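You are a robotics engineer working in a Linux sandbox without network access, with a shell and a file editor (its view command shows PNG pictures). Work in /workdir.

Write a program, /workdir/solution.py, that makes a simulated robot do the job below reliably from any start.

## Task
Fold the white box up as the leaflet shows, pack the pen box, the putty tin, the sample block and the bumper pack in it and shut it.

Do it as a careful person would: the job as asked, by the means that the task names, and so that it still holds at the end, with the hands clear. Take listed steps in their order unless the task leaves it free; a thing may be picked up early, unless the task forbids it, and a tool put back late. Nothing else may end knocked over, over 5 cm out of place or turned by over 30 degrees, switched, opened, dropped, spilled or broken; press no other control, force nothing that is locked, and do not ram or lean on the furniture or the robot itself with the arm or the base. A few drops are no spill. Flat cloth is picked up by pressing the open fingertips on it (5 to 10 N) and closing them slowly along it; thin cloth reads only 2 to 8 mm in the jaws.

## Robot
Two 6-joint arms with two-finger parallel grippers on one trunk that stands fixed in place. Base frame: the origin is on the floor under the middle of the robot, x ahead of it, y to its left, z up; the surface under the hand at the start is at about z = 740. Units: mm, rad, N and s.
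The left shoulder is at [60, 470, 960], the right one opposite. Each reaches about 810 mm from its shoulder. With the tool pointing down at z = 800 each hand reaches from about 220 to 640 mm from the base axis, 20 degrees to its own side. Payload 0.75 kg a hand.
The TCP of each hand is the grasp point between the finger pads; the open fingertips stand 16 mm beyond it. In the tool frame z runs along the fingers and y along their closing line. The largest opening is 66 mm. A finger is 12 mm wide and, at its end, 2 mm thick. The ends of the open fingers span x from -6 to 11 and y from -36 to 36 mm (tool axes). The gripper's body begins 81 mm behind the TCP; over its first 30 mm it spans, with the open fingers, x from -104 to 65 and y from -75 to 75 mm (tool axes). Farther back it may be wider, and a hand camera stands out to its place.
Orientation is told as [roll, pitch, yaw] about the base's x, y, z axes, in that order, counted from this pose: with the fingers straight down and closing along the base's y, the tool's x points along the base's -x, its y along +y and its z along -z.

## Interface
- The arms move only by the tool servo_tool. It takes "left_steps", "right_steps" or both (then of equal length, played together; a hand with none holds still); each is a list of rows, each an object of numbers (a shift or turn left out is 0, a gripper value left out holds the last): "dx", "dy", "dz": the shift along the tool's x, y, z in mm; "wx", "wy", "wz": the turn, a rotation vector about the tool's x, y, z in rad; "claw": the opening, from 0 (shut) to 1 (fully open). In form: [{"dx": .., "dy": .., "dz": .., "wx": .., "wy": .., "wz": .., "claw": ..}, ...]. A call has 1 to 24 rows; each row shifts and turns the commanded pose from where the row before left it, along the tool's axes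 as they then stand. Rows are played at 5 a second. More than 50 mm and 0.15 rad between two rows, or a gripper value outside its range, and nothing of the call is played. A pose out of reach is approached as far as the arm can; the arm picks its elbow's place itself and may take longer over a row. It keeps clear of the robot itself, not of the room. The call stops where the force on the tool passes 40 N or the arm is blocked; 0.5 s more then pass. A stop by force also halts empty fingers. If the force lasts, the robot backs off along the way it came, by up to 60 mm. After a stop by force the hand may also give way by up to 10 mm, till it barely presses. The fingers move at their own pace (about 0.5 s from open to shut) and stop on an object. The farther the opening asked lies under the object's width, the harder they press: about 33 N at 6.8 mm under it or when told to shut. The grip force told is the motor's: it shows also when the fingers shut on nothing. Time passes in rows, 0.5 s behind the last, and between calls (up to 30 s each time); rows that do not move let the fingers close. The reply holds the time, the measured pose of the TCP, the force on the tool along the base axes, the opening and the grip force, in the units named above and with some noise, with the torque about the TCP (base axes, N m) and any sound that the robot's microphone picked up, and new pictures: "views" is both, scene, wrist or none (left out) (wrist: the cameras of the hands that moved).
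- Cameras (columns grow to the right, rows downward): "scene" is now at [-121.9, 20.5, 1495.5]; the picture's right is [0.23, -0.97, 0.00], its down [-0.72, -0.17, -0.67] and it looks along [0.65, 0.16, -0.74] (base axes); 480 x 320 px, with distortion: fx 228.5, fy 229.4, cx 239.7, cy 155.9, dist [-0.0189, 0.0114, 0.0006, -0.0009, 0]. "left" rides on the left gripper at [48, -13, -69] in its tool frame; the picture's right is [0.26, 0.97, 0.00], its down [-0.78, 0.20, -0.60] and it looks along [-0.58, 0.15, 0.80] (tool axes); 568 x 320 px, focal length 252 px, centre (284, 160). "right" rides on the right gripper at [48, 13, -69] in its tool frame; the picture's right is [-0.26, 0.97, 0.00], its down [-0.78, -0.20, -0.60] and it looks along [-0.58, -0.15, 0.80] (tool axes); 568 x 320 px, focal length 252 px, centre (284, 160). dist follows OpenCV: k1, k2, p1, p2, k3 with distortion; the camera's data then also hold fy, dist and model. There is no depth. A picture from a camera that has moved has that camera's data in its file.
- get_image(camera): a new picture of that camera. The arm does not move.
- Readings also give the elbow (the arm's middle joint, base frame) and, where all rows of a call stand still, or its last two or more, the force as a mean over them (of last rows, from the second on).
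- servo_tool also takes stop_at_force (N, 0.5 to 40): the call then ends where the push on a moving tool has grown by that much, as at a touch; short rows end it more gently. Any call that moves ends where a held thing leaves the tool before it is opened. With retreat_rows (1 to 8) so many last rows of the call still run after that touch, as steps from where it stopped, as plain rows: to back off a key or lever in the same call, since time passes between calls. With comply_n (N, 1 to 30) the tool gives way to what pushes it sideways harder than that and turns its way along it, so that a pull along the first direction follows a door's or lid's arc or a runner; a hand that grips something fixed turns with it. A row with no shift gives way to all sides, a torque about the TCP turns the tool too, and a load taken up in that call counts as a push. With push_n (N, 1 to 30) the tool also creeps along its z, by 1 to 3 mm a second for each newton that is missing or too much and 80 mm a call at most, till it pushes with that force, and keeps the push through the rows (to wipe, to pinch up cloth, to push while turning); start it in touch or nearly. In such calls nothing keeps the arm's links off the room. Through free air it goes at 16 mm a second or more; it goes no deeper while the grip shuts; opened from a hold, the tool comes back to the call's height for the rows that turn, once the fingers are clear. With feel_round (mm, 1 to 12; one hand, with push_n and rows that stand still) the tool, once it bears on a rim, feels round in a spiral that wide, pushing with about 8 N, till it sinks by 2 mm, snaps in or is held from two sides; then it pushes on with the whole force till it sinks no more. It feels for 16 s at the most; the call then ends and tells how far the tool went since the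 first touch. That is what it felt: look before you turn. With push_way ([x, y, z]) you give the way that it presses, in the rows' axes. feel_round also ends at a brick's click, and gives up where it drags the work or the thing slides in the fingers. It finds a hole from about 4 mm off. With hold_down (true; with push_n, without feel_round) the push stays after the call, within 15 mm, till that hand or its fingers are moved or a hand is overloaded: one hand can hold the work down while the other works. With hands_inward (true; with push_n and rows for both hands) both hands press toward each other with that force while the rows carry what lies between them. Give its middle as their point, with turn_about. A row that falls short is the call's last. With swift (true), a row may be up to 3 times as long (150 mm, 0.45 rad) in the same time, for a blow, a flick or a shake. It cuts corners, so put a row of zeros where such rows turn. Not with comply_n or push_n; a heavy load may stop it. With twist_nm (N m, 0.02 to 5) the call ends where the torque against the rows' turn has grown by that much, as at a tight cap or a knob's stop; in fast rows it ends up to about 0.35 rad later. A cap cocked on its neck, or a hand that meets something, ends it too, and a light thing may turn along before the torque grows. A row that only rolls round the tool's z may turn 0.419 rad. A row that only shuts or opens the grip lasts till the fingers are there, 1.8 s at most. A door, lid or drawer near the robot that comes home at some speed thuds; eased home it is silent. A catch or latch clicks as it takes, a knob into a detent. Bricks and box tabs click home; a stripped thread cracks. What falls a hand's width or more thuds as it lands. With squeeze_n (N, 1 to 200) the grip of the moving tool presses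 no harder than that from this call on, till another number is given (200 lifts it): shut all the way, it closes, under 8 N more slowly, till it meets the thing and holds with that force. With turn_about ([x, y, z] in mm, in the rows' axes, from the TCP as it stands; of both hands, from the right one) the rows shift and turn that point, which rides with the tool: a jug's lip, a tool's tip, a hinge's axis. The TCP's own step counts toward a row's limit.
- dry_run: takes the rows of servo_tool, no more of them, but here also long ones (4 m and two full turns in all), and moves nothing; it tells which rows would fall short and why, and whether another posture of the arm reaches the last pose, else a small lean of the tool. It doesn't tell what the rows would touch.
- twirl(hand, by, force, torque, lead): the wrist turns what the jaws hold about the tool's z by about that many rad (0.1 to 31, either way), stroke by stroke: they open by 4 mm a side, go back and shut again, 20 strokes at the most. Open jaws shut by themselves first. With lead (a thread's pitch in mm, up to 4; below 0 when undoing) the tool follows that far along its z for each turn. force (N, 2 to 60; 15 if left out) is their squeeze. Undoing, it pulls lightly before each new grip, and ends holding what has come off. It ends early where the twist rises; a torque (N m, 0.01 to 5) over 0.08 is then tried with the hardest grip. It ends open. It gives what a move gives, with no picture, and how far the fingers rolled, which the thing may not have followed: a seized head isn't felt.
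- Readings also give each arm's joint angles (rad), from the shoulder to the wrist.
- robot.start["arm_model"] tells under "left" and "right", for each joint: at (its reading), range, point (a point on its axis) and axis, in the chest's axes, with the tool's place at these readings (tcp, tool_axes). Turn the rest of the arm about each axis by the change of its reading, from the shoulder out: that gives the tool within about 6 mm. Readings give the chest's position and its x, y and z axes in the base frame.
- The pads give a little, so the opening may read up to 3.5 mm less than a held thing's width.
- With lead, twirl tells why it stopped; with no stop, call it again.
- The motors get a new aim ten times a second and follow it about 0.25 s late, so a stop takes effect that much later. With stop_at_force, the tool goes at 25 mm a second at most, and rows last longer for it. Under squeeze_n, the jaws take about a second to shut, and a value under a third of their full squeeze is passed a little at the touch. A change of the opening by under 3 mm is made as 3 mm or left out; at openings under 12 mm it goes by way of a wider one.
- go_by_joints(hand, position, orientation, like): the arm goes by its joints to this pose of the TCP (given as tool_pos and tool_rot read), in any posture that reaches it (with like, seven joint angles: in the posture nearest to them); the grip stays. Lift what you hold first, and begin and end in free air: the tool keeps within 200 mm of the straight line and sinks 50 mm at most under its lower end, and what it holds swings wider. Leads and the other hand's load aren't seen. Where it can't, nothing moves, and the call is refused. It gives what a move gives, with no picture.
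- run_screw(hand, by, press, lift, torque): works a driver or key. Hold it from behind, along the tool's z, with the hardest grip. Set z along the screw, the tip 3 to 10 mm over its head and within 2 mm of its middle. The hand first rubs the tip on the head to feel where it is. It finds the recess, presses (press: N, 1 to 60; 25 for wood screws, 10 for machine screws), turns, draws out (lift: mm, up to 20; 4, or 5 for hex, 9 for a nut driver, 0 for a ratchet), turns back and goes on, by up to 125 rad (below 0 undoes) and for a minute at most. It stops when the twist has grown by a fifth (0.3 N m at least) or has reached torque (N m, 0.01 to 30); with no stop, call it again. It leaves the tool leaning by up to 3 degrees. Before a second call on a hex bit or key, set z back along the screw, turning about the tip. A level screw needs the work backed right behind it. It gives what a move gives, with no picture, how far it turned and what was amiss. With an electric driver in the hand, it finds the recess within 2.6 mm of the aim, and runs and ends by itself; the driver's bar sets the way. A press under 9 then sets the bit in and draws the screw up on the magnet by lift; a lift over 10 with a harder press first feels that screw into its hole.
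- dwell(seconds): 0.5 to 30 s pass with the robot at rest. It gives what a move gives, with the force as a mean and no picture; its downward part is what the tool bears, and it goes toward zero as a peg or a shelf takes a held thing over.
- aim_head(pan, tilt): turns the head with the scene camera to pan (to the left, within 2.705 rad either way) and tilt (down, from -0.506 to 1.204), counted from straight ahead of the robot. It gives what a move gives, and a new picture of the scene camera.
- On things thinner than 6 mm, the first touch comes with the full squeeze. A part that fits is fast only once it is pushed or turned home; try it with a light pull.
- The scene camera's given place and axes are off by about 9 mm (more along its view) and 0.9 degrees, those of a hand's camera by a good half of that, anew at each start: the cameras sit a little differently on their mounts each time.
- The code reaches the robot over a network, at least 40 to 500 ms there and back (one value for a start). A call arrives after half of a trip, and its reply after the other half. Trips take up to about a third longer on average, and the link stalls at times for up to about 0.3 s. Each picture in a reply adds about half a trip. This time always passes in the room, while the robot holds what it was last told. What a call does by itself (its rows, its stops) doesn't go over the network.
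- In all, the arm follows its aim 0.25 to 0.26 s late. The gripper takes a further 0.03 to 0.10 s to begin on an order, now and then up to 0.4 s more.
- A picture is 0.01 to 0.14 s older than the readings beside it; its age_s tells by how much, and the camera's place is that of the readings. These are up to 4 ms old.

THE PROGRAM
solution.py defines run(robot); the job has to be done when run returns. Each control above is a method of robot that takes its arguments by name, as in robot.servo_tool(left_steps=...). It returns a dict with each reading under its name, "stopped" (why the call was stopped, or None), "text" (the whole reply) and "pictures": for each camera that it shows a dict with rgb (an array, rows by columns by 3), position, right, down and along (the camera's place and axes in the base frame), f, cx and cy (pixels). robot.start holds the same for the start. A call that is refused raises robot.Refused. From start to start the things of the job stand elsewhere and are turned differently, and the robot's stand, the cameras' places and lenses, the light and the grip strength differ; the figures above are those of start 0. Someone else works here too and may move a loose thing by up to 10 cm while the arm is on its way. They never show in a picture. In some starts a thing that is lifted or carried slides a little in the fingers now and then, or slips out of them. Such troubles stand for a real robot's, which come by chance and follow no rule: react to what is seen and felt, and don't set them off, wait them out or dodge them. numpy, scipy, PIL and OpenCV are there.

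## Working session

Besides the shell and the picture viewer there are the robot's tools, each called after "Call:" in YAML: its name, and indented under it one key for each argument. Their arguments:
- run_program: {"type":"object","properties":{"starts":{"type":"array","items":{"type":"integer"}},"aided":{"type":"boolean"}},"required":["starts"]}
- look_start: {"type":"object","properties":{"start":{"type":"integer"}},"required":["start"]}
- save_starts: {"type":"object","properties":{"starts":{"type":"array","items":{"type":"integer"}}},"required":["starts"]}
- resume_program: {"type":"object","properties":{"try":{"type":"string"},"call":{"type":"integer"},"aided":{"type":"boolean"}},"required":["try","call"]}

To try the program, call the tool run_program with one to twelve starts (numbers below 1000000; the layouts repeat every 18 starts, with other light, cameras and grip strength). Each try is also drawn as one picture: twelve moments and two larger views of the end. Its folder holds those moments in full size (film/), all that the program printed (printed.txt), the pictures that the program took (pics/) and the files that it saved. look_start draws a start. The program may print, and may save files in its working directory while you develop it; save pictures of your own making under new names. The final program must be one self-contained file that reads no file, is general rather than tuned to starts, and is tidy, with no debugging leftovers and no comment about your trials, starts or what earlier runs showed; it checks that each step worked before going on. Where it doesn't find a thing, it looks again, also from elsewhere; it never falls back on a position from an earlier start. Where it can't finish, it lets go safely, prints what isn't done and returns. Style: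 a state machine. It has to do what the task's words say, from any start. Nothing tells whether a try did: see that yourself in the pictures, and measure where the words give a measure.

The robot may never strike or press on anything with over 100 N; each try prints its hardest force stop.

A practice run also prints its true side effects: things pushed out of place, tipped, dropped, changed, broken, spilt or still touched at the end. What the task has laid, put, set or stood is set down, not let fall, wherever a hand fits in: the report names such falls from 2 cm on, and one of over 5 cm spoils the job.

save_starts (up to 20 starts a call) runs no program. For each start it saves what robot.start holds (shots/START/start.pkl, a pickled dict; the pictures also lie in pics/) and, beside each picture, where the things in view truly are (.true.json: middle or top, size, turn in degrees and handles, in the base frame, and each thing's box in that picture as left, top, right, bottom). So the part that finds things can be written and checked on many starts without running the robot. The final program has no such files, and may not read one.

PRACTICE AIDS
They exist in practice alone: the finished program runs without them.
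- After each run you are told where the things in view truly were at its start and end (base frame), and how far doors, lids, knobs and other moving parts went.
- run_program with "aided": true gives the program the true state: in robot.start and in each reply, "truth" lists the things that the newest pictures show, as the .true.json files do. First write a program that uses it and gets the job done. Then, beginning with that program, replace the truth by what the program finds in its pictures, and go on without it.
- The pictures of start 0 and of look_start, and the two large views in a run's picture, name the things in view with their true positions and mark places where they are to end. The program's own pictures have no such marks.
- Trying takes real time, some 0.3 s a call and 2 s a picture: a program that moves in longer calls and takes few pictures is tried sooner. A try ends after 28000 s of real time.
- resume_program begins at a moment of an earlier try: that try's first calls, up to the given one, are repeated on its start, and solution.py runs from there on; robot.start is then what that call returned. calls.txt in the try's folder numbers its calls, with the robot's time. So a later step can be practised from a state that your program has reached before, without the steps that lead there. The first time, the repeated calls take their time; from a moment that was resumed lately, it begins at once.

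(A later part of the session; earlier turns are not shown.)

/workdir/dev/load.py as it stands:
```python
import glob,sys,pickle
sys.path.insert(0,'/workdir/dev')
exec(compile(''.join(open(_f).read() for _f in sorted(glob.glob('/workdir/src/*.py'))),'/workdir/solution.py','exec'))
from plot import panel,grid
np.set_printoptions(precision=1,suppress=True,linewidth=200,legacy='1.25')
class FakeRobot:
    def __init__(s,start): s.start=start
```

```bash
cd /workdir && cat src/50_planning.py src/60_job.py src/65_folds.py dev/harness.py dev/build.py
```

```text
# ---------------------------------------------------------------- keeping clear

HAND_BALLS = np.array([(0, y, -93, 21) for y in (-58, -30, 0, 30, 58)] + [
    (0, 0, -130, 34), (0, 0, -170, 34), (0, 0, -200, 40), (-83, 0, -114, 31), (-48, 0, -120, 20), (52, 0, -74, 20)],
    float)
FINGER_BALLS = np.array([(3.8, 1, 11, 4), (3, 4, 2, 6.5), (2, 7, -10, 11), (1, 11, -28, 16), (0, 12, -55, 20)])
FINGERS = 2 * len(FINGER_BALLS)
DECK_FRONT, DECK_TOP = 165.0, 840.0


def arm_balls(hand, q, opening):
    """Balls that cover an arm, fingers first: their middles and radii."""
    elbow, wrist, tool = links(hand, q)
    finger = FINGER_BALLS + (0, opening / 2, 0, 0)
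    balls = np.vstack([finger, finger * (1, -1, 1, 1), HAND_BALLS])
    return np.vstack([tool(balls[:, :3]), np.linspace(wrist, elbow, 7)[1:]]), np.r_[balls[:, 3], [38.0] * 6]


class Obstacles:
    """What an arm must keep off: table, deck, leaflet, the other arm and the box."""

    def __init__(self, arm, other, box, leaflet):
        self.arm, self.leaflet = arm, leaflet
        self.other = arm_balls(other.name, other.q, other.claw * JAW)
        self.frames = box.frames() if box else {}

    def gaps(self, q, opening=None):
        """Each ball's distance from the table, from the box, and from all the rest."""
        middles, radii = arm_balls(self.arm.name, q, self.arm.claw * JAW if opening is None else opening)
        rest = (norm(middles[:, None] - self.other[0], axis=2) - self.other[1]).min(1)
        rest = np.minimum(rest, np.maximum(middles[:, 0] - DECK_FRONT, middles[:, 2] - DECK_TOP))
        if self.leaflet:
            local = self.leaflet.back(middles)
            beside = np.maximum(abs(local[:, 1]) - 200, local[:, 2] - 280)
            rest = np.minimum(rest, np.maximum(0.2 * local[:, 2] - local[:, 0], beside))
        box = np.full(len(radii), 1e3)
        for name, placing in self.frames.items():
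            local = placing.back(middles)
            box = np.minimum(box, np.hypot(local[:, 2], np.minimum(inside_by(PANELS[name][3], local), 0)))
        return middles[:, 2] - TABLE - radii, box - radii, rest - radii

    def room(self, q):
        table, box, rest = self.gaps(q)
        return min(table.min() - 20, box.min(), rest.min())

    def ease(self, poses, opening):
        """How well the arm can pass through these poses: 1 with room to spare, under 0 not at all."""
        worst, before = 1.0, None
        for pose in poses:
            q = (postures(self.arm.name, pose) or [None])[0]
            if not in_range(q) or (before is not None and abs(q - before).max() > 1.5):
                return -9.0
            table, box, rest = self.gaps(q, opening)
            worst = min(worst, (q[2] - 0.4) / 0.35, (q[4] - 0.12) / 0.25, (2.97 - abs(q[5])) / 0.3,
                        table[FINGERS:].min() / 20, box[FINGERS:].min() / 12, rest.min() / 25)
            before = q
            if worst < 0:
                break
        return worst

    def route(self, goal, start=None):
        """A clear joint path to a posture: direct if it can be, else by way of one or two others."""
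        arm = self.arm
        start = arm.q if start is None else start
        ends = [(forward(arm.name, q).p, self.room(q)) for q in (start, goal)]

        def leg(a, b):
            path = arm.swing(b, a)
            for q in np.linspace(a, b, 2 * len(path) + 1)[1:]:
                place = forward(arm.name, q).p
                if self.room(q) < min([18.0] + [room - 1 + 0.15 * norm(place - p) for p, room in ends]):
                    return None
            return path

        direct = leg(start, goal)
        if direct:
            return direct
        chance = np.random.default_rng(0)
        outs, ins = [], []
        for attempt in range(300):
            scatter = min(1.0, attempt / 60)
            part = (0, 1, 0.5)[attempt % 3] if attempt < 18 else chance.uniform()
            via = (start + part * (goal - start) + scatter * chance.normal(size=6) * (0.3, 0.2, 0.3, 0.4, 0.3, 0.4)
                   - vec(0, 0.08 + 0.07 * (attempt // 3 % 6), 0, 0, 0, 0))
            if not in_range(via):
                continue
            out, into = leg(start, via), leg(via, goal)
            if out and into:
                return out + into
            for other, rest in (ins if out else outs if into else [])[-4:]:
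                link = leg(via, other) if out else leg(other, via)
                if link:
                    return out + link + rest if out else rest + link + into
            if out or into:
                (outs if out else ins).append((via, out or into))
        raise Trouble(f"no clear way for the {arm.name} arm")


def leaning(hand, point, out, sideways=0.0, roll=0.0):
    """Tool axes at a point: fingers down, leaning away from the shoulder and sideways."""
    away = point - SHOULDER[hand]
    return rot_z(np.arctan2(away[1], away[0])) @ turn(vec(sideways, -out, 0)) @ DOWNWARD @ rot_z(roll)


def survey_postures(arm, box, obstacles):
    """Postures from which the hand's camera sees the flat blank so that its pictures tell the arm's errors."""
    chance = np.random.default_rng(1)
    points, along = box.pose()(EDGE_POINT[EDGE_FREE > 9]), EDGE_ALONG[EDGE_FREE > 9] @ box.pose().R.T
    mount, known, chosen = camera_mount(arm.name), np.eye(14), []

    def camera(q, errors):
        return forward(arm.name, q + arm.offsets(q, errors)) @ mount @ nudge(errors[8:])

    def information(q):
        eye = camera(q, np.zeros(14))
        local = eye.back(points)
        u, v = (local[:, :2] / np.maximum(local[:, 2:], 1)).T
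        seen = (abs(u) < 1.0) & (abs(v) < 0.55) & ((v < -0.25) | (abs(u) < 0.25))
        if seen.sum() < 50:
            return np.zeros((14, 14))
        normals = unit(np.cross(local[seen], along[seen] @ eye.R))
        J = np.hstack([normals, np.cross(local[seen], normals)]) * 250 / norm(local[seen], axis=1)[:, None]
        steps = [eye.inverse() @ camera(q, errors) for errors in np.diag(ARM_ERRORS)]
        K = np.array([np.r_[step.p, step.R[2, 1], step.R[0, 2], step.R[1, 0]] for step in steps]).T
        doubt = np.linalg.inv(0.3 * J.T @ J + 1e-6 * np.eye(6)) + np.diag([0.3] * 3 + [4e-6] * 3)
        return K.T @ np.linalg.solve(doubt, K)

    for roll in (0, 0.9, 1.7, 2.4, 0.4, -0.9, -1.7, -2.4):
        candidates = []
        for _ in range(1500):
            place = box.pose()(chance.uniform((-170, -260, 65), (140, 380, 170)))
            R = leaning(arm.name, place, chance.uniform(-0.3, 0.8), chance.uniform(-0.6, 0.6),
                        roll + chance.uniform(-0.3, 0.3))
            q = (postures(arm.name, Pose(place, R)) or [None])[0]
            if in_range(q) and q[4] > 0.35 and abs(q[3]) < 1.3 and q[2] > 0.5 and obstacles.room(q) > 30:
                candidates.append((q, information(q)))
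                if len(candidates) == 50:
                    break
        if candidates:
            q, gained = max(candidates, key=lambda c: np.linalg.slogdet(known + c[1])[1])
            known = known + gained
            chosen.append(q)
    return chosen


# ---------------------------------------------------------------- the job

LEANS = (20, -20, 28, -28, 10, -10, 36, -36, 43, -43)


class Job:
    def __init__(self, robot):
        self.rig = Rig(robot)
        self.left, self.right = self.rig.arms["left"], self.rig.arms["right"]
        self.head_errors = np.zeros(6)
        self.box = self.leaflet = None

    def other(self, arm):
        return self.right if arm is self.left else self.left

    def obstacles(self, arm):
        return Obstacles(arm, self.other(arm), self.box, self.leaflet)

    def view(self, arm=None):
        name = arm.name if arm else "scene"
        return View(self.rig.call("get_image", camera=name)["pictures"][name], arm, self.head_errors)

    def travel(self, arm, q, claw=None):
        arm.trim *= 0.3
        self.rig.play({arm: self.obstacles(arm).route(q) + [q]}, None if claw is None else {arm: claw})

    def rest_pose(self, arm):
        return Pose((300, 480 * SIDE[arm.name], 1000), DOWNWARD)

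    def rest(self, arm):
        self.travel(arm, postures(arm.name, self.rest_pose(arm))[0])

    def survey(self):
        rig = self.rig
        for arm in rig.arms.values():
            rig.anchor(arm, self.rest_pose(arm))
        rig.call("aim_head", pan=0.0, tilt=0.85)
        views = [self.view()]
        self.box = find_blank(views[0])
        self.leaflet = Pose((self.box.place[0] + 220, self.box.place[1], TABLE))
        for arm in rig.arms.values():
            for q in survey_postures(arm, self.box, self.obstacles(arm)):
                self.travel(arm, q)
                views.append(self.view(arm))
            self.rest(arm)
        self.head_errors, miss = calibrate(views, list(rig.arms.values()), self.box)
        note("calibrated", miss, self.box.place)

    # ------------------------------------------------------------ strokes

    def best(self, arm, stroke, options, opening=JAW):
        """The first of the options that lets the arm do a stroke with ease, else the easiest."""
        obstacles, best = self.obstacles(arm), (0.0, None)
        for option in options:
            ease = obstacles.ease(stroke(*option), opening)
            if ease > best[0]:
                best = (ease, option)
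            if ease >= 1:
                break
        if best[1] is None:
            raise Trouble(f"the {arm.name} hand has no room")
        note("best", arm.name, round(best[0], 2), best[1])
        return best[1]

    def approach(self, arm, pose, claw, way=25 * UP):
        self.travel(arm, postures(arm.name, pose.shifted(way))[0], claw)
        self.rig.move(arm, pose, step=8)

    def leave(self, arm, by=45 * UP):
        self.rig.follow(arm, [arm.aim(), arm.aim().shifted(by)], [0 * UP, 0 * UP], step=12)

    def hold(self, arm, x, y, force=26.0):
        """Press the card to the table with both fingertips."""
        point = self.box.pose()((x, y, 1.5))

        def stroke(swing, lean):
            R = rot_z(rad(swing) * -SIDE[arm.name]) @ leaning(arm.name, point, rad(lean))
            return [tip_at(point + height * UP, R, low_corner(R)) for height in (0, 60)]

        option = self.best(arm, stroke, itertools.product((20, 35, 0, -20), (38, 30, 20, 45, 10)))
        self.approach(arm, stroke(*option)[0], 1.0, 60 * UP)
        self.rig.move(arm, push=-force * UP)

    def astride(self, name, lean, flip, tilt):
        """Tool axes with the jaws across a crease, leaning along it and tilted about it."""
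        axes = frame(vec(0, np.sin(rad(lean)), -np.cos(rad(lean))), vec(-flip, 0, 0))
        return self.box.crease(name).R @ rot_y(rad(tilt)) @ axes

    def touch_down(self, arm, pose, claw):
        """Set a fingertip down on what should be at a pose. Returns how much higher that really is."""
        self.approach(arm, pose.shifted(UP), claw, 18 * UP)
        self.rig.move(arm, pose, push=-7 * UP)
        return (arm.pose().p - pose.p) * UP

    def fold_up(self, arm, name, width, along, peak, give=13.0):
        """Fold a flat panel up. A finger presses into its edge and lifts it, each time with a deeper hold."""
        rig, crease = self.rig, self.box.crease(name)
        inward = crease.R[:, 0]

        def stroke(lean, flip, start=0.0, end=peak):
            R = self.astride(name, lean, flip, -6)
            depth = min(width * np.sin(rad(start)), 14)
            tips = [rot_y(a) @ (-width, along, -1.2) + depth * rot_y(max(a, rad(79)))[:, 0] for a in arc(start, end)]
            return [tip_at(crease(tip), R, low_corner(R, JAW, flip)) for tip in [tips[0] - (7 + depth / 3, 0, 0)] + tips]

        def arc(start, end):
            return rad(start + (end - start) * np.linspace(0, 1, 7 + int((end - start) / 18)) ** 1.5)

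        def lift(poses, start, end, bite):
            rig.follow(arm, poses[2:], [crease.R @ rot_y(a) @ (np.interp(deg(a), (35, 85), (bite, 0)), 0,
                                                                np.interp(deg(a) - start, (0, 12, 90), (0, 135, 180)) / width)
                                        for a in arc(start, end)[1:]])

        option = self.best(arm, stroke, itertools.product(LEANS, (1, -1)))
        rest = max(self.box.angles[name], 0)
        higher = self.touch_down(arm, stroke(*option)[0], 1.0)
        for bite in (7, 6, 8, 5, 9) * 2:
            end = give + (16 if rest < 4 else 42)
            poses = [pose.shifted(higher) for pose in stroke(*option, rest, end)]
            rig.follow(arm, [poses[0], poses[1], poses[1]], [0 * UP, 7 * inward, 8 * inward - 3 * UP] if rest < 4 else [0 * UP, 3 * inward, 4 * inward])
            met = arm.pose().p - poses[1].p
            lift([pose.shifted(met) for pose in poses], rest, end, bite * (1 if rest < 4 and width < 60 else 0.7))
            reached = arm.pose().p - met - poses[-1].p
            if reached @ inward < 5:
                rest = 0.59 * (end + deg(reached[2] / width) - give)
            note('rest', rest)
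            rig.follow(arm, [poses[-1], poses[0].shifted((poses[-1].p - poses[0].p) * UP / 2)], [0 * UP] * 2, step=12)
            if rest > 17:
                break
        else:
            raise Trouble(f"the {name} doesn't come up")
        self.box.angles[name] = rest
        if peak > 60:
            poses = stroke(*option, rest, peak)
            rig.follow(arm, poses[:2], [0 * UP, 3 * inward])
            lift(poses, rest, peak, 4)
            rig.call("dwell", seconds=7)
            rig.follow(arm, [poses[-3], poses[-5], poses[-5].shifted(crease.R @ (-8, 0, 30))], [0 * UP] * 3, step=12)

    def fold_ear(self, arm, name, peak):
        """Sweep an ear round its crease with the shut fingers."""
        _, pivot, _, _ = PANELS[name]
        now = self.box.angles[name]
        way = np.sign(peak - now)
        spot = vec(np.sign(pivot[0]) * 120, np.sign(pivot[1]) * 130, -9 * way)
        frames = [self.box.folded({name: angle}).frames()[name] for angle in np.linspace(now - 22 * way, peak, 12)]
        rise = 45 * np.sign(pivot[0]) * frames[0].R[:, 0]

        def stroke(*option):
            R = leaning(arm.name, frames[0](spot), *rad(option))
            return [tip_at(placing(spot), R) for placing in frames]

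        options = sorted(itertools.product((-10, 0, 10, 20, 30), (0, -15, 15), (0,)),
                         key=lambda option: stroke(*option)[0].R[:, 2] @ rise)
        poses = stroke(*self.best(arm, stroke, options, 0.0))
        self.approach(arm, poses[0], 0.0, rise)
        self.rig.follow(arm, poses[1:], [way * placing.R[:, 2] for placing in frames[1:]], step=14)
        self.rig.call("dwell", seconds=5)
        self.rig.follow(arm, [poses[-3], poses[-5], poses[-7], poses[-7].shifted(rise)], [0 * UP] * 4, step=16)

    def slide(self, goal):
        """Slide the flat blank to a place with a hand pressed on each end."""
        spots = {self.front_arm: vec(0, -60, 1.5), self.lid_arm: vec(0, 220, 1.5)}
        count = int(max(norm(goal[:2] - self.box.place[:2]), 200 * abs(goal[2] - self.box.place[2])) / 6) + 2
        boxes = [Box(*place).pose() for place in np.linspace(self.box.place, goal, count)]
        paths, pushes = {}, {}
        for arm, spot in spots.items():
            def stroke(lean):
                R = leaning(arm.name, boxes[0](spot), rad(lean))
                return [tip_at(box(spot), R, low_corner(R)) for box in boxes]
            poses = stroke(*self.best(arm, stroke, [(10,), (20,), (30,), (0,), (40,)], 0.0))
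            self.approach(arm, poses[0], 0.0)
            self.rig.move(arm, push=-16 * UP)
            paths[arm] = arm.through(poses[1:])
        self.rig.play(paths)
        for arm in spots:
            self.leave(arm)


# ---- development harness
import pickle, base64, time, traceback
np.set_printoptions(precision=1,suppress=True,linewidth=200,legacy='1.25')
LOG=open('log.txt','w')
def note(*a): print(*a,file=LOG,flush=True)
TRUE={'left side':'side-','right side':'side+','left front ear':'front ear-','right front ear':'front ear+','left back ear':'back ear-','right back ear':'back ear+','front wall':'front','wall top':'rim','inner wall':'inner','back wall':'back','lid':'lid','left lid wing':'wing-','right lid wing':'wing+','lid flap':'flap'}
SHORT=lambda n:n.replace('front ear','fe').replace('back ear','be').replace('side','s').replace('wing','w')
class DEV: n=0; truth={}; fresh=set(); job=None; snaps={}; views=[]; said=''; quiet=False; rec=[]; tip={}
def tsum():
    d=DEV.truth
    s=' '.join(f"{SHORT(v)}={d['white box '+k]['now']:.0f}" for k,v in TRUE.items() if 'white box '+k in DEV.fresh and abs(d['white box '+k]['now'])>1.4)
    b=d.get('white box')
    s=('[%.0f %.0f %.0f y%.0f t%.0f] '%(*b['centre'],b['yaw'],b['tilt']) if b else '')+s
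    if s==DEV.said: return ''
    DEV.said=s; return s
def true_angles(): return {v:DEV.truth['white box '+k]['now'] for k,v in TRUE.items() if 'white box '+k in DEV.truth}
def pack(v):
    if isinstance(v,Arm): return ('@arm',v.name)
    if isinstance(v,dict): return {pack(k):pack(x) for k,x in v.items()}
    if isinstance(v,list): return [pack(x) for x in v]
    if isinstance(v,np.ndarray): return v.copy()
    if type(v).__name__ in('Pose','Box','Thing','Room'): return ('@obj',type(v).__name__,pack(v.__dict__))
    return v
def unpack(v,job):
    if isinstance(v,tuple) and len(v) and isinstance(v[0],str) and v[0]=='@arm': return job.rig.arms[v[1]]
    if isinstance(v,tuple) and len(v) and isinstance(v[0],str) and v[0]=='@obj':
        c=globals()[v[1]];o=c.__new__(c);o.__dict__.update(unpack(v[2],job));return o
    if isinstance(v,dict): return {unpack(k,job):unpack(x,job) for k,x in v.items()}
    if isinstance(v,list): return [unpack(x,job) for x in v]
    return v
def mark(name):
    job=DEV.job
    job.rig.call('dwell',seconds=0.5)
    s={'n':DEV.n,'job':pack({k:v for k,v in job.__dict__.items() if k!='rig'}),'arms':{h:pack({k:v for k,v in a.__dict__.items() if k!='rig'}) for h,a in job.rig.arms.items()},'truth':dict(DEV.truth)}
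    DEV.snaps[name]=s;pickle.dump(DEV.snaps,open('snaps.pkl','wb'));note('==== MARK',name,'call',DEV.n,'t',job.rig.reply['time'])
_call=Rig.call
def _logged(self,control,**kw):
    r=_call(self,control,**kw);DEV.n+=1
    if 'truth' in r:
        DEV.fresh={t['name'] for t in r['truth']};DEV.truth.update({t['name']:t for t in r['truth']})
    for h,a in self.arms.items():
        if h+'_steps' in kw: DEV.rec.append((DEV.n,h,nearest_posture(h,a.told,a.q),a.read_joints(),a.force(),np.array(r[h+'_wrist_torque']),a.q.copy(),a.joints(),a.lead.copy()))
    if DEV.quiet and not r['stopped']: return r
    extra=[l for l in r['text'].split('\n') if (l.split(':')[0] not in r or 'sound' in l or 'hear' in l) and 'mean' not in l]
    s=''
    for h,a in self.arms.items():
        if h+'_steps' in kw:
            m,w=a.pose(),a.aim();B=DEV.job.box.pose() if DEV.job.box else Pose()
            s+=f" {h[0].upper()}{len(kw[h+'_steps'])} {B.back(m(DEV.tip.get(h,fingertip()))).round(1)} e{((m(fingertip())-w(fingertip()))@B.R).round(1)} F{(a.force()@B.R).round().astype(int)} o{a.opening():.1f} g{r[h+'_grasp_force']:.0f}"
            if abs(a.joints()-a.q).max()>.15: s+=f' POSTURE{a.joints()} {a.q}'
    t=tsum()
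    if s or t or extra: note(DEV.n,' '.join((s or control).split()),(r['stopped'] or '')[:85],extra or '',t)
    return r
Rig.call=_logged
_view=Job.view
def _seen(self,arm=None):
    v=_view(self,arm)
    DEV.views.append({'n':DEV.n,'arm':arm and arm.name,'png':cv2.imencode('.png',v.rgb)[1],'cam':{'f':v.focal[0],'fy':v.focal[1],'cx':v.centre[0]+.5,'cy':v.centre[1]+.5,'dist':v.dist,'position':v.given.p,'along':v.given.R[:,2],'down':v.given.R[:,1]},'reply':{k:x for k,x in self.rig.reply.items() if k not in('pictures','truth','text')},'errors':{h:a.errors.copy() for h,a in self.rig.arms.items()},'head':self.head_errors.copy(),'box':pack(self.box),'truth':{k:DEV.truth[k] for k in DEV.fresh}})
    return v
Job.view=_seen
def true_place():
    A=[];Bp=[]
    for k,v in TRUE.items():
        t=DEV.truth.get('white box '+k)
        if t and 'white box '+k in DEV.fresh:
            A.append(Box(0,0,0,true_angles()).crease(v).p[:2]);Bp.append(t['pivot'][:2])
    b=DEV.truth['white box'];c=np.array(b['centre'][:2])
    if len(A)<4: return vec(*c,rad(b['yaw']))
    A=np.array(A+[(0,0)]);Bp=np.array(Bp+[c]);a,b=A-A.mean(0),Bp-Bp.mean(0)
    yaw=np.arctan2((a[:,0]*b[:,1]-a[:,1]*b[:,0]).sum(),(a*b).sum())
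    return vec(*(Bp.mean(0)-rot_z(yaw)[:2,:2]@A.mean(0)),yaw)
def true_locate(job):
    job.view();P=Box(*true_place()).pose()
    if not hasattr(job,'gauge'): job.gauge=job.box.pose()@P.inverse()
    P=job.gauge@P;job.box=Box(*P.p[:2],np.arctan2(P.R[1,0],P.R[0,0]),true_angles())
def run(robot):
    job=DEV.job=Job(robot)
    s=SNAP and pickle.loads(base64.b64decode(SNAP))
    if s and robot.start.get('time',1)>0:
        job.__dict__.update(unpack(s['job'],job));DEV.n=s['n'];DEV.truth=s['truth']
        for h,a in job.rig.arms.items(): a.drive=s['arms'][h]['q'];a.__dict__.update(unpack(s['arms'][h],job))
    try: experiment(job)
    except Exception: note(traceback.format_exc()[-900:])
    pickle.dump(DEV.views,open('views.pkl','wb'));pickle.dump(DEV.rec,open('rec.pkl','wb'))
def planar(job,arm,name,along,lean,flip,tilt,u,z,opening=JAW,side=None):
    R=job.astride(name,lean,flip,-tilt)
    return tip_at(job.box.crease(name)((u,along,z)),R,fingertip(opening,flip if side is None else side))
# usage: build.py experiment.py [run_dir mark]
import sys,glob,pickle,base64
s=''.join(open(f).read() for f in sorted(glob.glob('/workdir/src/*.py')))
snap=None
if len(sys.argv)>2:
    d=glob.glob('/workdir/runs/'+sys.argv[2]+'*')[0]
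    m=pickle.load(open(d+'/snaps.pkl','rb'))[sys.argv[3]];snap=base64.b64encode(pickle.dumps(m));print('resume',d,'call',m['n'])
if len(sys.argv)>1: s+=open('/workdir/dev/harness.py').read()+f'\nSNAP={snap!r}\n'+open(sys.argv[1]).read()
compile(s,'solution.py','exec');open('/workdir/solution.py','w').write(s)
```

```bash
cd /workdir && cat dev/e.py; echo ------; sed -n '/^SNAP=/,$p' runs/052_start3/solution.py | tail -n +2; echo ------; sed -n '/^SNAP=/,$p' runs/050_start3/solution.py | tail -n +2; echo; cat runs/053_start3/log.txt; cat runs/052_start3/log.txt
```

```text
def experiment(job):
    rig,L,R=job.rig,job.left,job.right
    C=job.box.crease('front');inward=C.R[:,0];flip=-1
    def at(front,rim,inner,r,tilt,opening,off=-2.5,lean=-10):
        F=job.box.folded({'front':front,'rim':rim,'inner':inner}).frames()['inner']
        return tip_at(F((0,-152.3-r,off)),job.astride('front',lean,flip,-tilt),fingertip(opening,-flip)-(0,2*flip,0))
    job.approach(R,at(15,5,58,34,15,50,-12),50/JAW,30*UP)
    for f,a,b,t,o in [(25,12,64,15,50),(40,14,66,15,50),(55,14,66,10,50),(70,14,66,5,50),(80,18,68,0,50),(85,25,70,0,50),(87,35,70,0,50),(88,45,70,0,48),(88,55,70,0,44),(88,65,70,0,40),(88,75,72,0,34),(88,82,76,0,27)]:
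        DEV.tip['right']=fingertip(o,-flip);rig.step(R,at(f,a,b,34,t,o),o/JAW,10);note('   ',f,a,b,R.push@C.R)
        if a in(25,55,82): job.view(L)
    mark('over')
    for o in (20,14,10,6,0,0):
        rig.move(R,tip_at(C((max(o,10)/2-2,0,15)),R.aim().R),claw=o/JAW,push=-3*UP,squeeze_n=200)
    job.view(L);job.view(R)
    mark('squeezed')
    rig.play({R:[R.q]*3},{R:0.45},{R:0*UP});rig.shift(R,60*UP);true_locate(job);job.view(L)
    mark('rolled')
------
def experiment(job):
    rig,L,R=job.rig,job.left,job.right
    C=job.box.crease('front');inward=C.R[:,0];flip=-1
    def at(lean,front,rim,inner,r,tilt,opening,side,off=-1.5):
        F=job.box.folded({'front':front,'rim':rim,'inner':inner}).frames()['inner']
        return tip_at(F((0,-152.3-r,off)),job.astride('front',lean,flip,-tilt),fingertip(opening,side))
    rig.move(R,R.aim().shifted(8*UP),push=1.5*inward+1.5*UP)
    rig.move(R,at(0,15,7,6,30,42,66,flip,-6),at(0,35,8,6,25,38,66,flip),step=10)
    O=np.linspace(66,0,9)[1:]
    rig.play({R:R.through([at(0,35,8,6,25,40,max(o,3),flip) for o in O]+[at(0,35,8,6,25,40,3,flip)]*2)},{R:list(O/JAW)+[0,0]})
    DEV.tip['right']=fingertip()
    for f,i in zip(np.linspace(35,12,8)[1:],np.linspace(6,105,8)[1:]):
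        rig.step(R,at(-i/5,f,10,i,25,90-f-10-i,0,0,0),most=5);note('   ',round(f),round(i),R.push@C.R)
    rig.call('dwell',seconds=6);job.view(L)
    mark('twisted')
    for f,i in ((25,80),(40,60)): rig.step(R,at(-i/5,f,2,i,25,90-f-2-i,0,0,0),most=5)
    rig.play({R:[R.q]*3},{R:0.5},{R:0*UP});rig.shift(R,-45*R.aim().R[:,2]);true_locate(job);job.view(L)
    mark('creased')
------
PATH=[(8,10,42,66),(11,22,35,66),(14,35,27,66),(17,48,18,66),(20,62,10,66),(25,75,10,60),(33,85,10,50),(45,90,10,40),(58,92,10,35),(70,95,10,30),(80,100,10,30),(85,110,10,30),(86,120,10,30),(86,130,10,30)]
def grip(job,arm,name,W,along,depth=16):
    rig=job.rig;C=job.box.crease(name);a=job.box.angles[name]
    def stroke(lean,flip):
        Rm=job.astride(name,lean,flip,a-90)
        return [tip_at(C(rot_y(rad(a))@(-W+d,along,0)),Rm) for d in (depth,-25)]
    P=stroke(*job.best(arm,stroke,itertools.product(LEANS,(1,-1)),30))
    job.approach(arm,P[0],0.45,P[1].p-P[0].p);rig.play({arm:[arm.q]*4},{arm:0.0})
    return P
def experiment(job):
    rig,L,R=job.rig,job.left,job.right;job.front_arm,job.lid_arm=R,L
    DEV.quiet=True;job.leave(L,70*UP);job.rest(R);true_locate(job)
    G=grip(job,L,'side-',49.5,-30);rig.shift(L,42*UP,step=8);job.view()
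    note([DEV.truth['white box '+n]['centre'] for n in ('inner wall','lid') ])
    C=job.box.crease('front');inward=C.R[:,0];W=101.1
    def at(lean,flip,front,rim,inner,r,tilt,opening,side,off=-1.5):
        F=job.box.folded({'front':front,'rim':rim,'inner':inner}).frames()['inner']
        return tip_at(F((0,-152.3-r,off)),job.astride('front',lean,flip,-tilt),fingertip(opening,side))
    def stroke(lean,flip):
        Rm=job.astride('front',lean,flip,-45)
        return [tip_at(C((u,0,-1.2)),Rm,low_corner(Rm,JAW,flip)) for u in (-W+9,-W-20)]+[at(lean,flip,f,b-min(b/2,10),min(b/2,10),32,t,o,flip,-1.5-max(0,85-t-f-b)*0.22) for f,b,t,o in PATH]
    lean,flip=opt=job.best(R,stroke,itertools.product((0,)+LEANS,(1,-1)));P=stroke(*opt)
    DEV.tip['right']=fingertip(JAW,flip)
    job.approach(R,P[1].shifted(3*UP),1.0);rig.move(R,P[0].shifted(3*UP),step=8);rig.move(R,P[0],push=-10*UP)
    rig.move(L,G[0].shifted(15*UP),step=8);rig.play({L:[L.q]*3},{L:0.45});rig.move(L,G[1].shifted(15*UP),step=12);job.view(R)
    job.hold(L,-10,70,22);true_locate(job)
    mark('wedged');DEV.quiet=False
    rig.move(R,P[0].shifted(8*UP),push=2*inward+UP)
    for p,w in zip(P[2:],PATH):
        DEV.tip['right']=fingertip(w[3],flip);rig.step(R,p,w[3]/JAW);note('   ',w,'push',R.push@C.R)
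    DEV.views.clear();job.view(R);job.view(L)
    mark('over')
    job.leave(R,60*UP);job.view(R);true_locate(job);mark('free')

156 R9 [ 0.7 -195.4 68.8] e[ 0.7 -0.2 0. ] F[ 4 2 -2] o50.5 g0   [420 -43 741 y2 t0] s-=64 s+=66 fe-=71 fe+=74 front=15 rim=5 inner=58
157 R4 [ -0.2 -196. 38. ] e[-0.2 -0.9 -0.7] F[0 1 2] o50.5 g0   
158 R3 [ -0.8 -145.7 56.7] e[-0.9 -1.5 -1.3] F[ 0 -2 -3] o50.3 g0   [420 -43 741 y2 t0] s-=64 s+=66 fe-=71 fe+=74 front=24 rim=7 inner=66
    25 12 64 [0.1 0.1 0.5]
159 R2 [ 1. -127.4 66.6] e[ 0.8 -2.3 -0.4] F[-3 -4 2] o50.2 g0   [420 -43 741 y2 t0] s-=64 s+=66 fe-=71 fe+=74 front=30 rim=9 inner=78
    40 14 66 [ 0.6 -0.2  0.8]
160 R2 [ -1. -105.2 72.6] e[-1. 1.5 0.5] F[-3 -3 1] o50.6 g0   [420 -43 741 y2 t0] s-=64 s+=66 fe-=71 fe+=74 front=18 rim=6 inner=61
    55 14 66 [ 1.2 -0.3  0.6]
161 R2 [ 1.2 -88.4 72.4] e[ 1. -0.6 0.6] F[-4 -3 0] o50.8 g1   [420 -43 741 y2 t0] s-=64 s+=66 fe-=71 fe+=74 front=21 rim=8 inner=72
    70 14 66 [ 1.1 -0.7  0.2]
162 R2 [ -1.2 -71. 66.6] e[-1.1 2.7 0.8] F[-2 -3 0] o50.5 g0   [420 -43 741 y2 t0] s-=64 s+=66 fe-=71 fe+=74 front=15 rim=5 inner=58
    80 18 68 [ 1.2 -0.6 -0.1]
163 R1 [ 0.1 -66. 57.9] e[0.2 0.4 0.1] F[-3 -3 2] o50.5 g0   
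    85 25 70 [ 0.7 -0.6 -0.3]
165 R1 [ -0.2 -63.5 50.2] e[-0.2 0.3 0.1] F[-3 -3 1] o50.5 g0   
    87 35 70 [ 0.4 -0.4 -0.1]
166 R1 [ 1.2 -63.1 43.5] e[1.2 0.3 0.5] F[-3 -3 1] o47.5 g0   
    88 45 70 [ 0.4 -0.5 -0.2]
167 R1 [ 0. -64.3 37.2] e[-0. 0.7 0.5] F[1 1 1] o43.4 g0   
    88 55 70 [ 0.1  0.  -0.1]
169 R1 [ -1. -66.7 30.4] e[-1. 1. -0.4] F[1 1 1] o39.5 g0   
    88 65 70 [-0.   0.  -0.3]
170 R1 [ 0.2 -72. 24.9] e[0.1 0.3 0.2] F[1 1 2] o35.5 g0   
    88 75 72 [-0.2 -0.1 -0. ]
171 R1 [ -0.3 -79. 19. ] e[-0.3 -1.5 -1.1] F[-1 1 2] o27.5 g0   
    88 82 76 [-0.3  0.  -0. ]
==== MARK over call 173 t 387.8
174 R1 [ -2.5 -76.7 11. ] e[-2.5 -1.7 -3.9] F[-3 -3 1] o19.4 g0   
175 R1 [ -2.4 -79.1 11.2] e[-2.4 -1.1 -3.7] F[ 3 3 -2] o13.4 g0   
176 R1 [ -1.4 -81.3 11.8] e[-1.5 -1.3 -3.1] F[ 3 3 -3] o10.6 g0   
177 R1 [ -1.4 -81.1 12.4] e[-1.3 -1.1 -2.6] F[ 4 4 -1] o7.0 g0   
178 R1 [ -3.3 -83.1 11.9] e[-3.3 -3.1 -2.9] F[ 2 1 -2] o0.0 g19   
179 R1 [ -2.7 -83.9 11.9] e[-2.7 -3.9 -2.9] F[ 0 1 -1] o0.0 g19   
==== MARK squeezed call 182 t 398.1
183 R3 [ 0.6 -80.5 15.4] e[ 0.6 -0.5 0.4] F[ 0 0 -2] o30.0 g0   
184 R3 [ 0.3 -81. 74.1] e[ 0.2 -1. -0.9] F[ 0 0 -2] o30.0 g0   
==== MARK rolled call 187 t 403.5
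136 R2 [ -3.3 -162.5 32.3] e[-0.6 1.7 0.3] F[-1 -2 -3] o65.9 g1   [421 -44 741 y2 t0] s-=64 s+=66 fe-=71 fe+=74 front=7 rim=4 inner=3
137 R6 [ 0.7 -134.3 69.8] e[ 0.7 -1.2 -1.2] F[-2 -2 -2] o66.0 g1   [421 -44 741 y2 t0] s-=64 s+=66 fe-=71 fe+=74 front=32 rim=9 inner=8
138 R10 [ -1.5 -156.3 51.8] e[-1.5 1.7 0.2] F[-1 -1 1] o20.0 g1   [421 -44 741 y2 t0] s-=64 s+=66 fe-=71 fe+=74 front=32 rim=5 inner=5
139 R5 [ -1.5 -152.6 54.3] e[-1.5 2.5 2. ] F[-2 -2 -1] o2.6 g11   [421 -44 741 y2 t0] s-=64 s+=66 fe-=71 fe+=74 front=35 rim=12 inner=12
    32 20 [ 1.2 -0.3  1.3]
140 R5 [ -0.3 -151.7 53.4] e[-0.3 0.6 2. ] F[-4 -3 2] o3.4 g11   [421 -44 741 y2 t0] s-=64 s+=66 fe-=71 fe+=74 front=32 rim=15 inner=18
    28 34 [ 1.5 -1.6 -0.8]
141 R5 [ -0.1 -150.1 49.1] e[-0.1 -0.9 -0.4] F[-6 -5 4] o3.4 g10   [421 -43 741 y2 t0] s-=64 s+=66 fe-=71 fe+=74 front=25 rim=16 inner=35
    25 48 [ 2.3 -2.8 -3. ]
142 R5 [ 0.7 -145.5 47.1] e[0.7 0.3 0.3] F[-4 -5 4] o2.9 g9   [421 -43 741 y2 t0] s-=64 s+=66 fe-=71 fe+=74 front=22 rim=16 inner=52
    22 63 [ 2.5 -2.9 -3. ]
143 R5 [ 1.5 -140.6 44.7] e[1.5 1.7 1.8] F[-3 -5 3] o2.6 g8   [421 -43 741 y2 t0] s-=64 s+=66 fe-=71 fe+=74 front=19 rim=16 inner=67
    19 77 [ 2.3 -2.5 -2.8]
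144 R5 [ 1.6 -137. 38.6] e[1.6 1.9 0.3] F[-4 -4 4] o2.6 g9   [421 -43 741 y2 t0] s-=64 s+=66 fe-=71 fe+=74 front=14 rim=16 inner=82
    15 91 [ 1.8 -2.  -3.3]
145 R5 [ 1.9 -134. 33.8] e[1.9 1.7 1.2] F[-1 -4 5] o2.6 g8   [421 -43 741 y2 t0] s-=64 s+=66 fe-=71 fe+=74 front=12 rim=15 inner=97
    12 105 [ 0.8 -0.6 -2.5]
146 dwell   [421 -43 741 y2 t0] s-=64 s+=66 fe-=71 fe+=74 front=12 rim=14 inner=99
==== MARK twisted call 148 t 355.3
149 R8 [ 0.9 -138.9 46. ] e[ 0.9 0.8 -1.7] F[ 6 5 -4] o2.6 g8   [420 -43 741 y2 t0] s-=64 s+=66 fe-=71 fe+=74 front=22 rim=9 inner=74
150 R3 [ -1.2 -136.1 55.2] e[-1.2 -2.2 -5.3] F[ 2 2 -5] o2.6 g8   [420 -43 742 y2 t0] s-=64 s+=66 fe-=71 fe+=74 front=33 rim=7 inner=60
151 R3 [ 0.5 -134.8 61.1] e[ 0.5 -0.9 0.6] F[-1 -1 -2] o32.6 g0   [420 -43 741 y1 t0] s-=64 s+=66 fe-=71 fe+=74 front=19 rim=6 inner=62
152 R2 [ -10.2 -125.1 103. ] e[-0.8 -0.4 -0.6] F[ 0 0 -2] o32.5 g0   [420 -43 741 y1 t0] s-=64 s+=66 fe-=71 fe+=74 front=15 rim=5 inner=58
153 get_image   [420 -43 741 y2 t0] s-=64 s+=66 fe-=71 fe+=74 front=15 rim=5 inner=58
==== MARK creased call 155 t 364.4
```

```bash
cd /workdir && cat src/40_vision.py; cat dev/show.py; ls runs/053_start3 runs/053_start3/film
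```

```text
# ---------------------------------------------------------------- seeing

ARM_ERRORS = vec(.012, .012, .012, .035, .02, .05, .005, .008, 5, 4, 5, .007, .007, .007)
HEAD_ERRORS = vec(6, 6, 9, .012, .012, .012)


def camera_mount(hand):
    s = -SIDE[hand]
    return Pose((47.9, 12.8 * s, -69), frame(vec(-0.5767, -0.1527 * s, 0.8025), vec(-0.7759, -0.2052 * s, -0.5966)))


def nudge(errors):
    return Pose(errors[:3], turn(errors[3:]))


class View:
    """A picture with its camera; arm is None for the scene camera."""

    def __init__(self, picture, arm, head_errors):
        self.arm, self.rgb = arm, np.asarray(picture["rgb"], np.uint8)
        self.focal = vec(picture["f"], picture.get("fy", picture["f"]))
        self.centre = vec(picture["cx"], picture["cy"]) - 0.5
        self.dist = picture.get("dist")
        self.given = Pose(picture["position"], frame(np.array(picture["along"]), np.array(picture["down"])))
        if arm:
            self.q, self.opening = arm.read_joints(), max(arm.opening(), 0.0)
        self.camera = self.true_camera(arm.errors if arm else head_errors)
        smooth = cv2.GaussianBlur(self.rgb.astype(np.float32), (0, 0), 0.8 if arm else 0.5)
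        self.blue, self.value = np.ascontiguousarray(smooth[..., 2]), smooth.max(2)
        self.paleness = smooth[..., 2] / (smooth[..., 0] + 1)
        self.bright = np.percentile(self.value, 95)
        size = 5 if arm else 2
        dark = cv2.morphologyEx(np.uint8(self.value < (0.33 if arm else 0.5) * self.bright), cv2.MORPH_OPEN,
                                np.ones((size + 1, size + 1)))
        self.hidden = cv2.dilate(dark, np.ones((2 * size + 1, 2 * size + 1)))

    def true_mount(self, errors):
        return camera_mount(self.arm.name) @ nudge(errors[8:])

    def true_camera(self, errors):
        if not self.arm:
            return self.given @ nudge(errors)
        return forward(self.arm.name, self.q + self.arm.offsets(self.q, errors)) @ self.true_mount(errors)

    def project(self, points, camera=None):
        local = (camera or self.camera).back(points)
        xy = local[..., :2] / np.maximum(local[..., 2:], 1.0)
        if self.dist is not None:
            k1, k2, p1, p2 = self.dist[:4]
            r2 = np.minimum((xy ** 2).sum(-1, keepdims=True), 4.0)
            xy = (xy * (1 + k1 * r2 + k2 * r2 ** 2) + 2 * xy.prod(-1, keepdims=True) * (p1, p2)
                  + (r2 + 2 * xy ** 2) * (p2, p1))
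        return xy * self.focal + self.centre


def sample(image, pixels, outside=0):
    pixels = np.clip(pixels, -1e4, 1e4).astype(np.float32)
    flat = pixels.ndim == 2
    pixels = pixels[None] if flat else pixels
    found = cv2.remap(image, pixels[..., 0], pixels[..., 1], cv2.INTER_LINEAR, borderValue=outside)
    return found[0] if flat else found


def find_steps(image, hidden, pixels, normals, reach, least):
    """Along each normal, where the picture darkens most: whether there is such a step, and its pixel."""
    offsets = np.arange(-reach - 2, reach + 3)
    lines = pixels[:, None] + normals[:, None] * offsets[:, None]
    profile = sample(image, lines)
    blind = sample(hidden, lines, 255) > 0
    blind = blind[:, :-2] | blind[:, 2:]
    fall = profile[:, :-2] - profile[:, 2:]
    k = np.argmax((fall * ~blind * (1 - 0.3 * (offsets[1:-1] / reach) ** 2))[:, 1:-1], 1) + 1
    rows = np.arange(len(k))
    a, b, c = fall[rows, k - 1], fall[rows, k], fall[rows, k + 1]
    shift = offsets[k + 1] + np.clip(0.5 * (a - c) / (a - 2 * b + c - 1e-6), -1, 1)
    found = (b > least) & (b >= a) & (b >= c) & ~blind[rows, k] & ~blind[:, reach + 1]
    return found, pixels + normals * shift[:, None]


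def solve(blocks, x, prior, spread, scale, rounds=3):
    """Robust Gauss-Newton. Each block is (indices of the unknowns that it depends on, function of x)."""
    x = x.copy()
    for _ in range(rounds):
        H, g = np.diag(spread ** -2.0), (x - prior) / spread ** 2
        for indices, misses in blocks:
            r = misses(x)
            if not len(r):
                continue
            J = np.empty((len(r), len(indices)))
            for column, i in enumerate(indices):
                moved = x.copy()
                moved[i] += spread[i] * 1e-3
                J[:, column] = (misses(moved) - r) / (spread[i] * 1e-3)
            weight = 0.15 / (scale ** 2 + r ** 2)
            H[np.ix_(indices, indices)] += J.T @ (J * weight[:, None])
            g[indices] += J.T @ (r * weight)
        x -= np.linalg.solve(H, g)
    return x, np.sqrt(np.diag(np.linalg.inv(H)))


def table_map(view, height, cell):
    """The picture laid out on a level plane, with each cell's place."""
    x, y = np.meshgrid(np.arange(0, 900, cell), np.arange(-750, 750, cell), indexing="ij")
    places = np.dstack([x, y, np.full(x.shape, height)]).astype(float)
    return sample(view.rgb, view.project(places)).astype(np.float32), places


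def find_blank(view):
    """The flat blank in a picture of the scene, or None."""
    cell = 5
    colour, places = table_map(view, CARD, cell)
    paleness = colour[..., 2] / (colour[..., 0] + 1)
    middle = (abs(places[..., 0] - 450) < 220) & (abs(places[..., 1]) < 420)
    white_level = np.percentile(colour[middle, 2], 95)
    lit = colour[..., 0] > 0.6 * white_level
    split = cv2.threshold(np.uint8(np.clip(paleness[middle & lit] * 200, 0, 255)), 0, 1, cv2.THRESH_OTSU)[0] / 200
    white = np.float32((paleness > split) & (colour[..., 2] > 0.78 * white_level))
    wood = np.float32(lit & (paleness <= split))
    half, best = 70, (0.0, None)
    pad = lambda image: np.pad(image, half)
    for yaw in rad(np.arange(-180, 180, 3)):
        shape = np.zeros((2 * half + 1, 2 * half + 1), np.float32)
        for _, _, _, outline in PANELS.values():
            corners = ((outline - (0, 85, 0)) @ rot_z(yaw).T)[:, 1::-1] / cell + half
            cv2.fillConvexPoly(shape, np.int32(corners * 16), 1.0, shift=4)
        border = cv2.dilate(shape, np.ones((7, 7))) - shape
        score = (cv2.matchTemplate(pad(white - 2 * wood), shape, cv2.TM_CCORR)
                 - 2 * cv2.matchTemplate(pad(white), border, cv2.TM_CCORR)) / shape.sum()
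        at = np.unravel_index(score.argmax(), score.shape)
        if score[at] > best[0]:
            best = (score[at], Box(*(places[at] - rot_z(yaw) @ (0, 85, 0))[:2], yaw))
    return best[1] if best[0] > 0.35 else None


def edge_pixels(view, frames, camera=None):
    """The cut edges in a picture: pixels, outward normals, and how many pixels a millimetre of card covers."""
    pixels = view.project(placed(frames), camera)
    normals = unit(view.project(placed(frames, EDGE_POINT + EDGE_ALONG), camera) - pixels)[:, ::-1] * (1, -1)
    outward = view.project(placed(frames, EDGE_POINT + np.cross(EDGE_ALONG, UP)), camera) - pixels
    gain = (outward * normals).sum(1)
    return pixels, normals * np.sign(gain)[:, None], abs(gain)


def finger_edges(hand, opening):
    """Points on the fingers' outline as the hand's camera sees it, and the outline's direction there."""
    corners = np.array([(17.25, 18.22, -25), (8.85, 0.66, 15.9), (8.85, -0.11, 15.9), (-1.31, -0.11, 15.9),
                        (-15.5, 3.7, -25)]) + (0, opening / 2, 0)
    points, along = [], []
    for s in (1, -1):
        for a, b, count in [(0, 1, 14), (2, 3, 6), (3, 4, 14)][:3 if opening > 40 else 1]:
            a, b = corners[a] * (1, s, 1), corners[b] * (1, s, 1)
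            points += list(np.linspace(a, b, count + 2)[1:-1])
            along += [s * unit(b - a)] * count
    return np.array(points), np.array(along)


def calibrate(views, arms, box):
    """Fit the arms' and the cameras' errors and the flat blank's place to pictures of the blank and the fingers.

    Returns the scene camera's errors and the median miss in pixels."""
    spread = np.concatenate([(30, 30, 0.1), HEAD_ERRORS] + [ARM_ERRORS] * len(arms))
    prior = np.concatenate([box.place, np.zeros(len(spread) - 3)])
    share = {None: np.arange(3, 9), **{arm: 9 + 14 * i + np.arange(14) for i, arm in enumerate(arms)}}

    def blank_block(view, x, reach):
        own = share[view.arm]
        camera, frames = view.true_camera(x[own]), Box(*x[:3]).frames()
        pixels, normals, gain = edge_pixels(view, frames, camera)
        found, seen = find_steps(view.blue, view.hidden, pixels, normals, reach, 0.08 * view.bright)
        found &= (gain * EDGE_FREE > 4) & (camera.back(placed(frames))[:, 2] > 20)
        flat, normals, seen = EDGE_POINT[found] + 0.8 * UP, normals[found], seen[found]
        return np.r_[0:3, own], lambda x: (
            (view.project(Box(*x[:3]).pose()(flat), view.true_camera(x[own])) - seen) * normals).sum(1)

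    def finger_block(view, x, reach):
        own = share[view.arm]
        points, along = finger_edges(view.arm.name, view.opening)
        pixels = view.project(points, view.true_mount(x[own]))
        normals = unit(view.project(points + along, view.true_mount(x[own])) - pixels)[:, ::-1] * (1, -1)
        shade = np.minimum(view.value, (0.45 if reach > 4 else 1.0) * view.bright).astype(np.float32)
        found, seen = find_steps(shade, np.zeros_like(view.hidden), pixels, normals, reach, 0.08 * view.bright)
        points, normals, seen = points[found], normals[found], seen[found]
        return own[8:], lambda x: 0.5 * ((view.project(points, view.true_mount(x[own])) - seen) * normals).sum(1)

    x = prior.copy()
    for reach in (6, 4, 3):
        x, _ = solve([blank_block(view, x, reach) for view in views if not view.arm], x, prior, spread, reach / 4)
    for reach in (40, 32, 24, 16, 10, 6, 4):
        blanks = [blank_block(view, x, reach if view.arm else 3) for view in views]
        fingers = [finger_block(view, x, reach) for view in views if view.arm]
        x, _ = solve(blanks + fingers, x, prior, spread, reach / 6)
    box.place = x[:3]
    for arm in arms:
        arm.errors = x[share[arm]]
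        arm.q = arm.joints()
    worst = max(np.median(abs(np.concatenate([misses(x) for view, (_, misses) in zip(views, blanks)
                                              if view.arm is arm] + [[99.0]]))) for arm in arms)
    return x[3:9], worst
# usage: show.py run(prefix or -) cols scale n1 n2 ... (call numbers; none = all)
from load import *
def rundir(a): return sorted(glob.glob('/workdir/runs/'+('' if a=='-' else a)+'*'))[-1 if a=='-' else 0]
def getviews(a): return pickle.load(open(rundir(a)+'/views.pkl','rb'))
def mkview(d):
    rig=Rig(FakeRobot(d['reply']))
    for h,a in rig.arms.items(): a.errors=d['errors'][h];a.q=a.joints()
    v=View({**d['cam'],'rgb':cv2.imdecode(d['png'],1)},d['arm'] and rig.arms[d['arm']],d['head']);v.rig=rig;return v
def mkbox(d): b=d['box'][2];return Box(*b['place'],b['angles'])
def crop(v,d,im,k=1):
    if d['arm']: return np.ascontiguousarray(im[::-1,::-1])
    u=v.project(mkbox(d).pose()([0,50,50])).astype(int) if d['box'] else (240,160)
    x,y=np.clip(u[0]-95,0,290),np.clip(u[1]-60,0,210)
    return cv2.resize(im[y*k:(y+107)*k,x*k:(x+190)*k],(568,320),interpolation=cv2.INTER_CUBIC)
if __name__=='__main__':
    ns=list(map(int,sys.argv[4:]));ims=[]
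    for d in getviews(sys.argv[1]):
        if ns and (d['n'] not in ns if ns[0]>0 else d['n']<-ns[0]): continue
        v=mkview(d);im=crop(v,d,v.rgb[...,::-1]);cv2.putText(im,f"{d['n']} {d['arm'] or ''}",(5,20),0,.7,(0,255,255),2);ims.append(im)
    grid(ims,int(sys.argv[2]),scale=float(sys.argv[3]))
runs/053_start3:
calls.txt
film
film.png
log.txt
pics
printed.txt
rec.pkl
snaps.pkl
solution.py
views.pkl

runs/053_start3/film:
00_325s.png
01_325s.png
02_343s.png
03_343s.png
04_362s.png
05_362s.png
06_381s.png
07_381s.png
08_401s.png
09_401s.png
10_404s.png
11_404s.png
```

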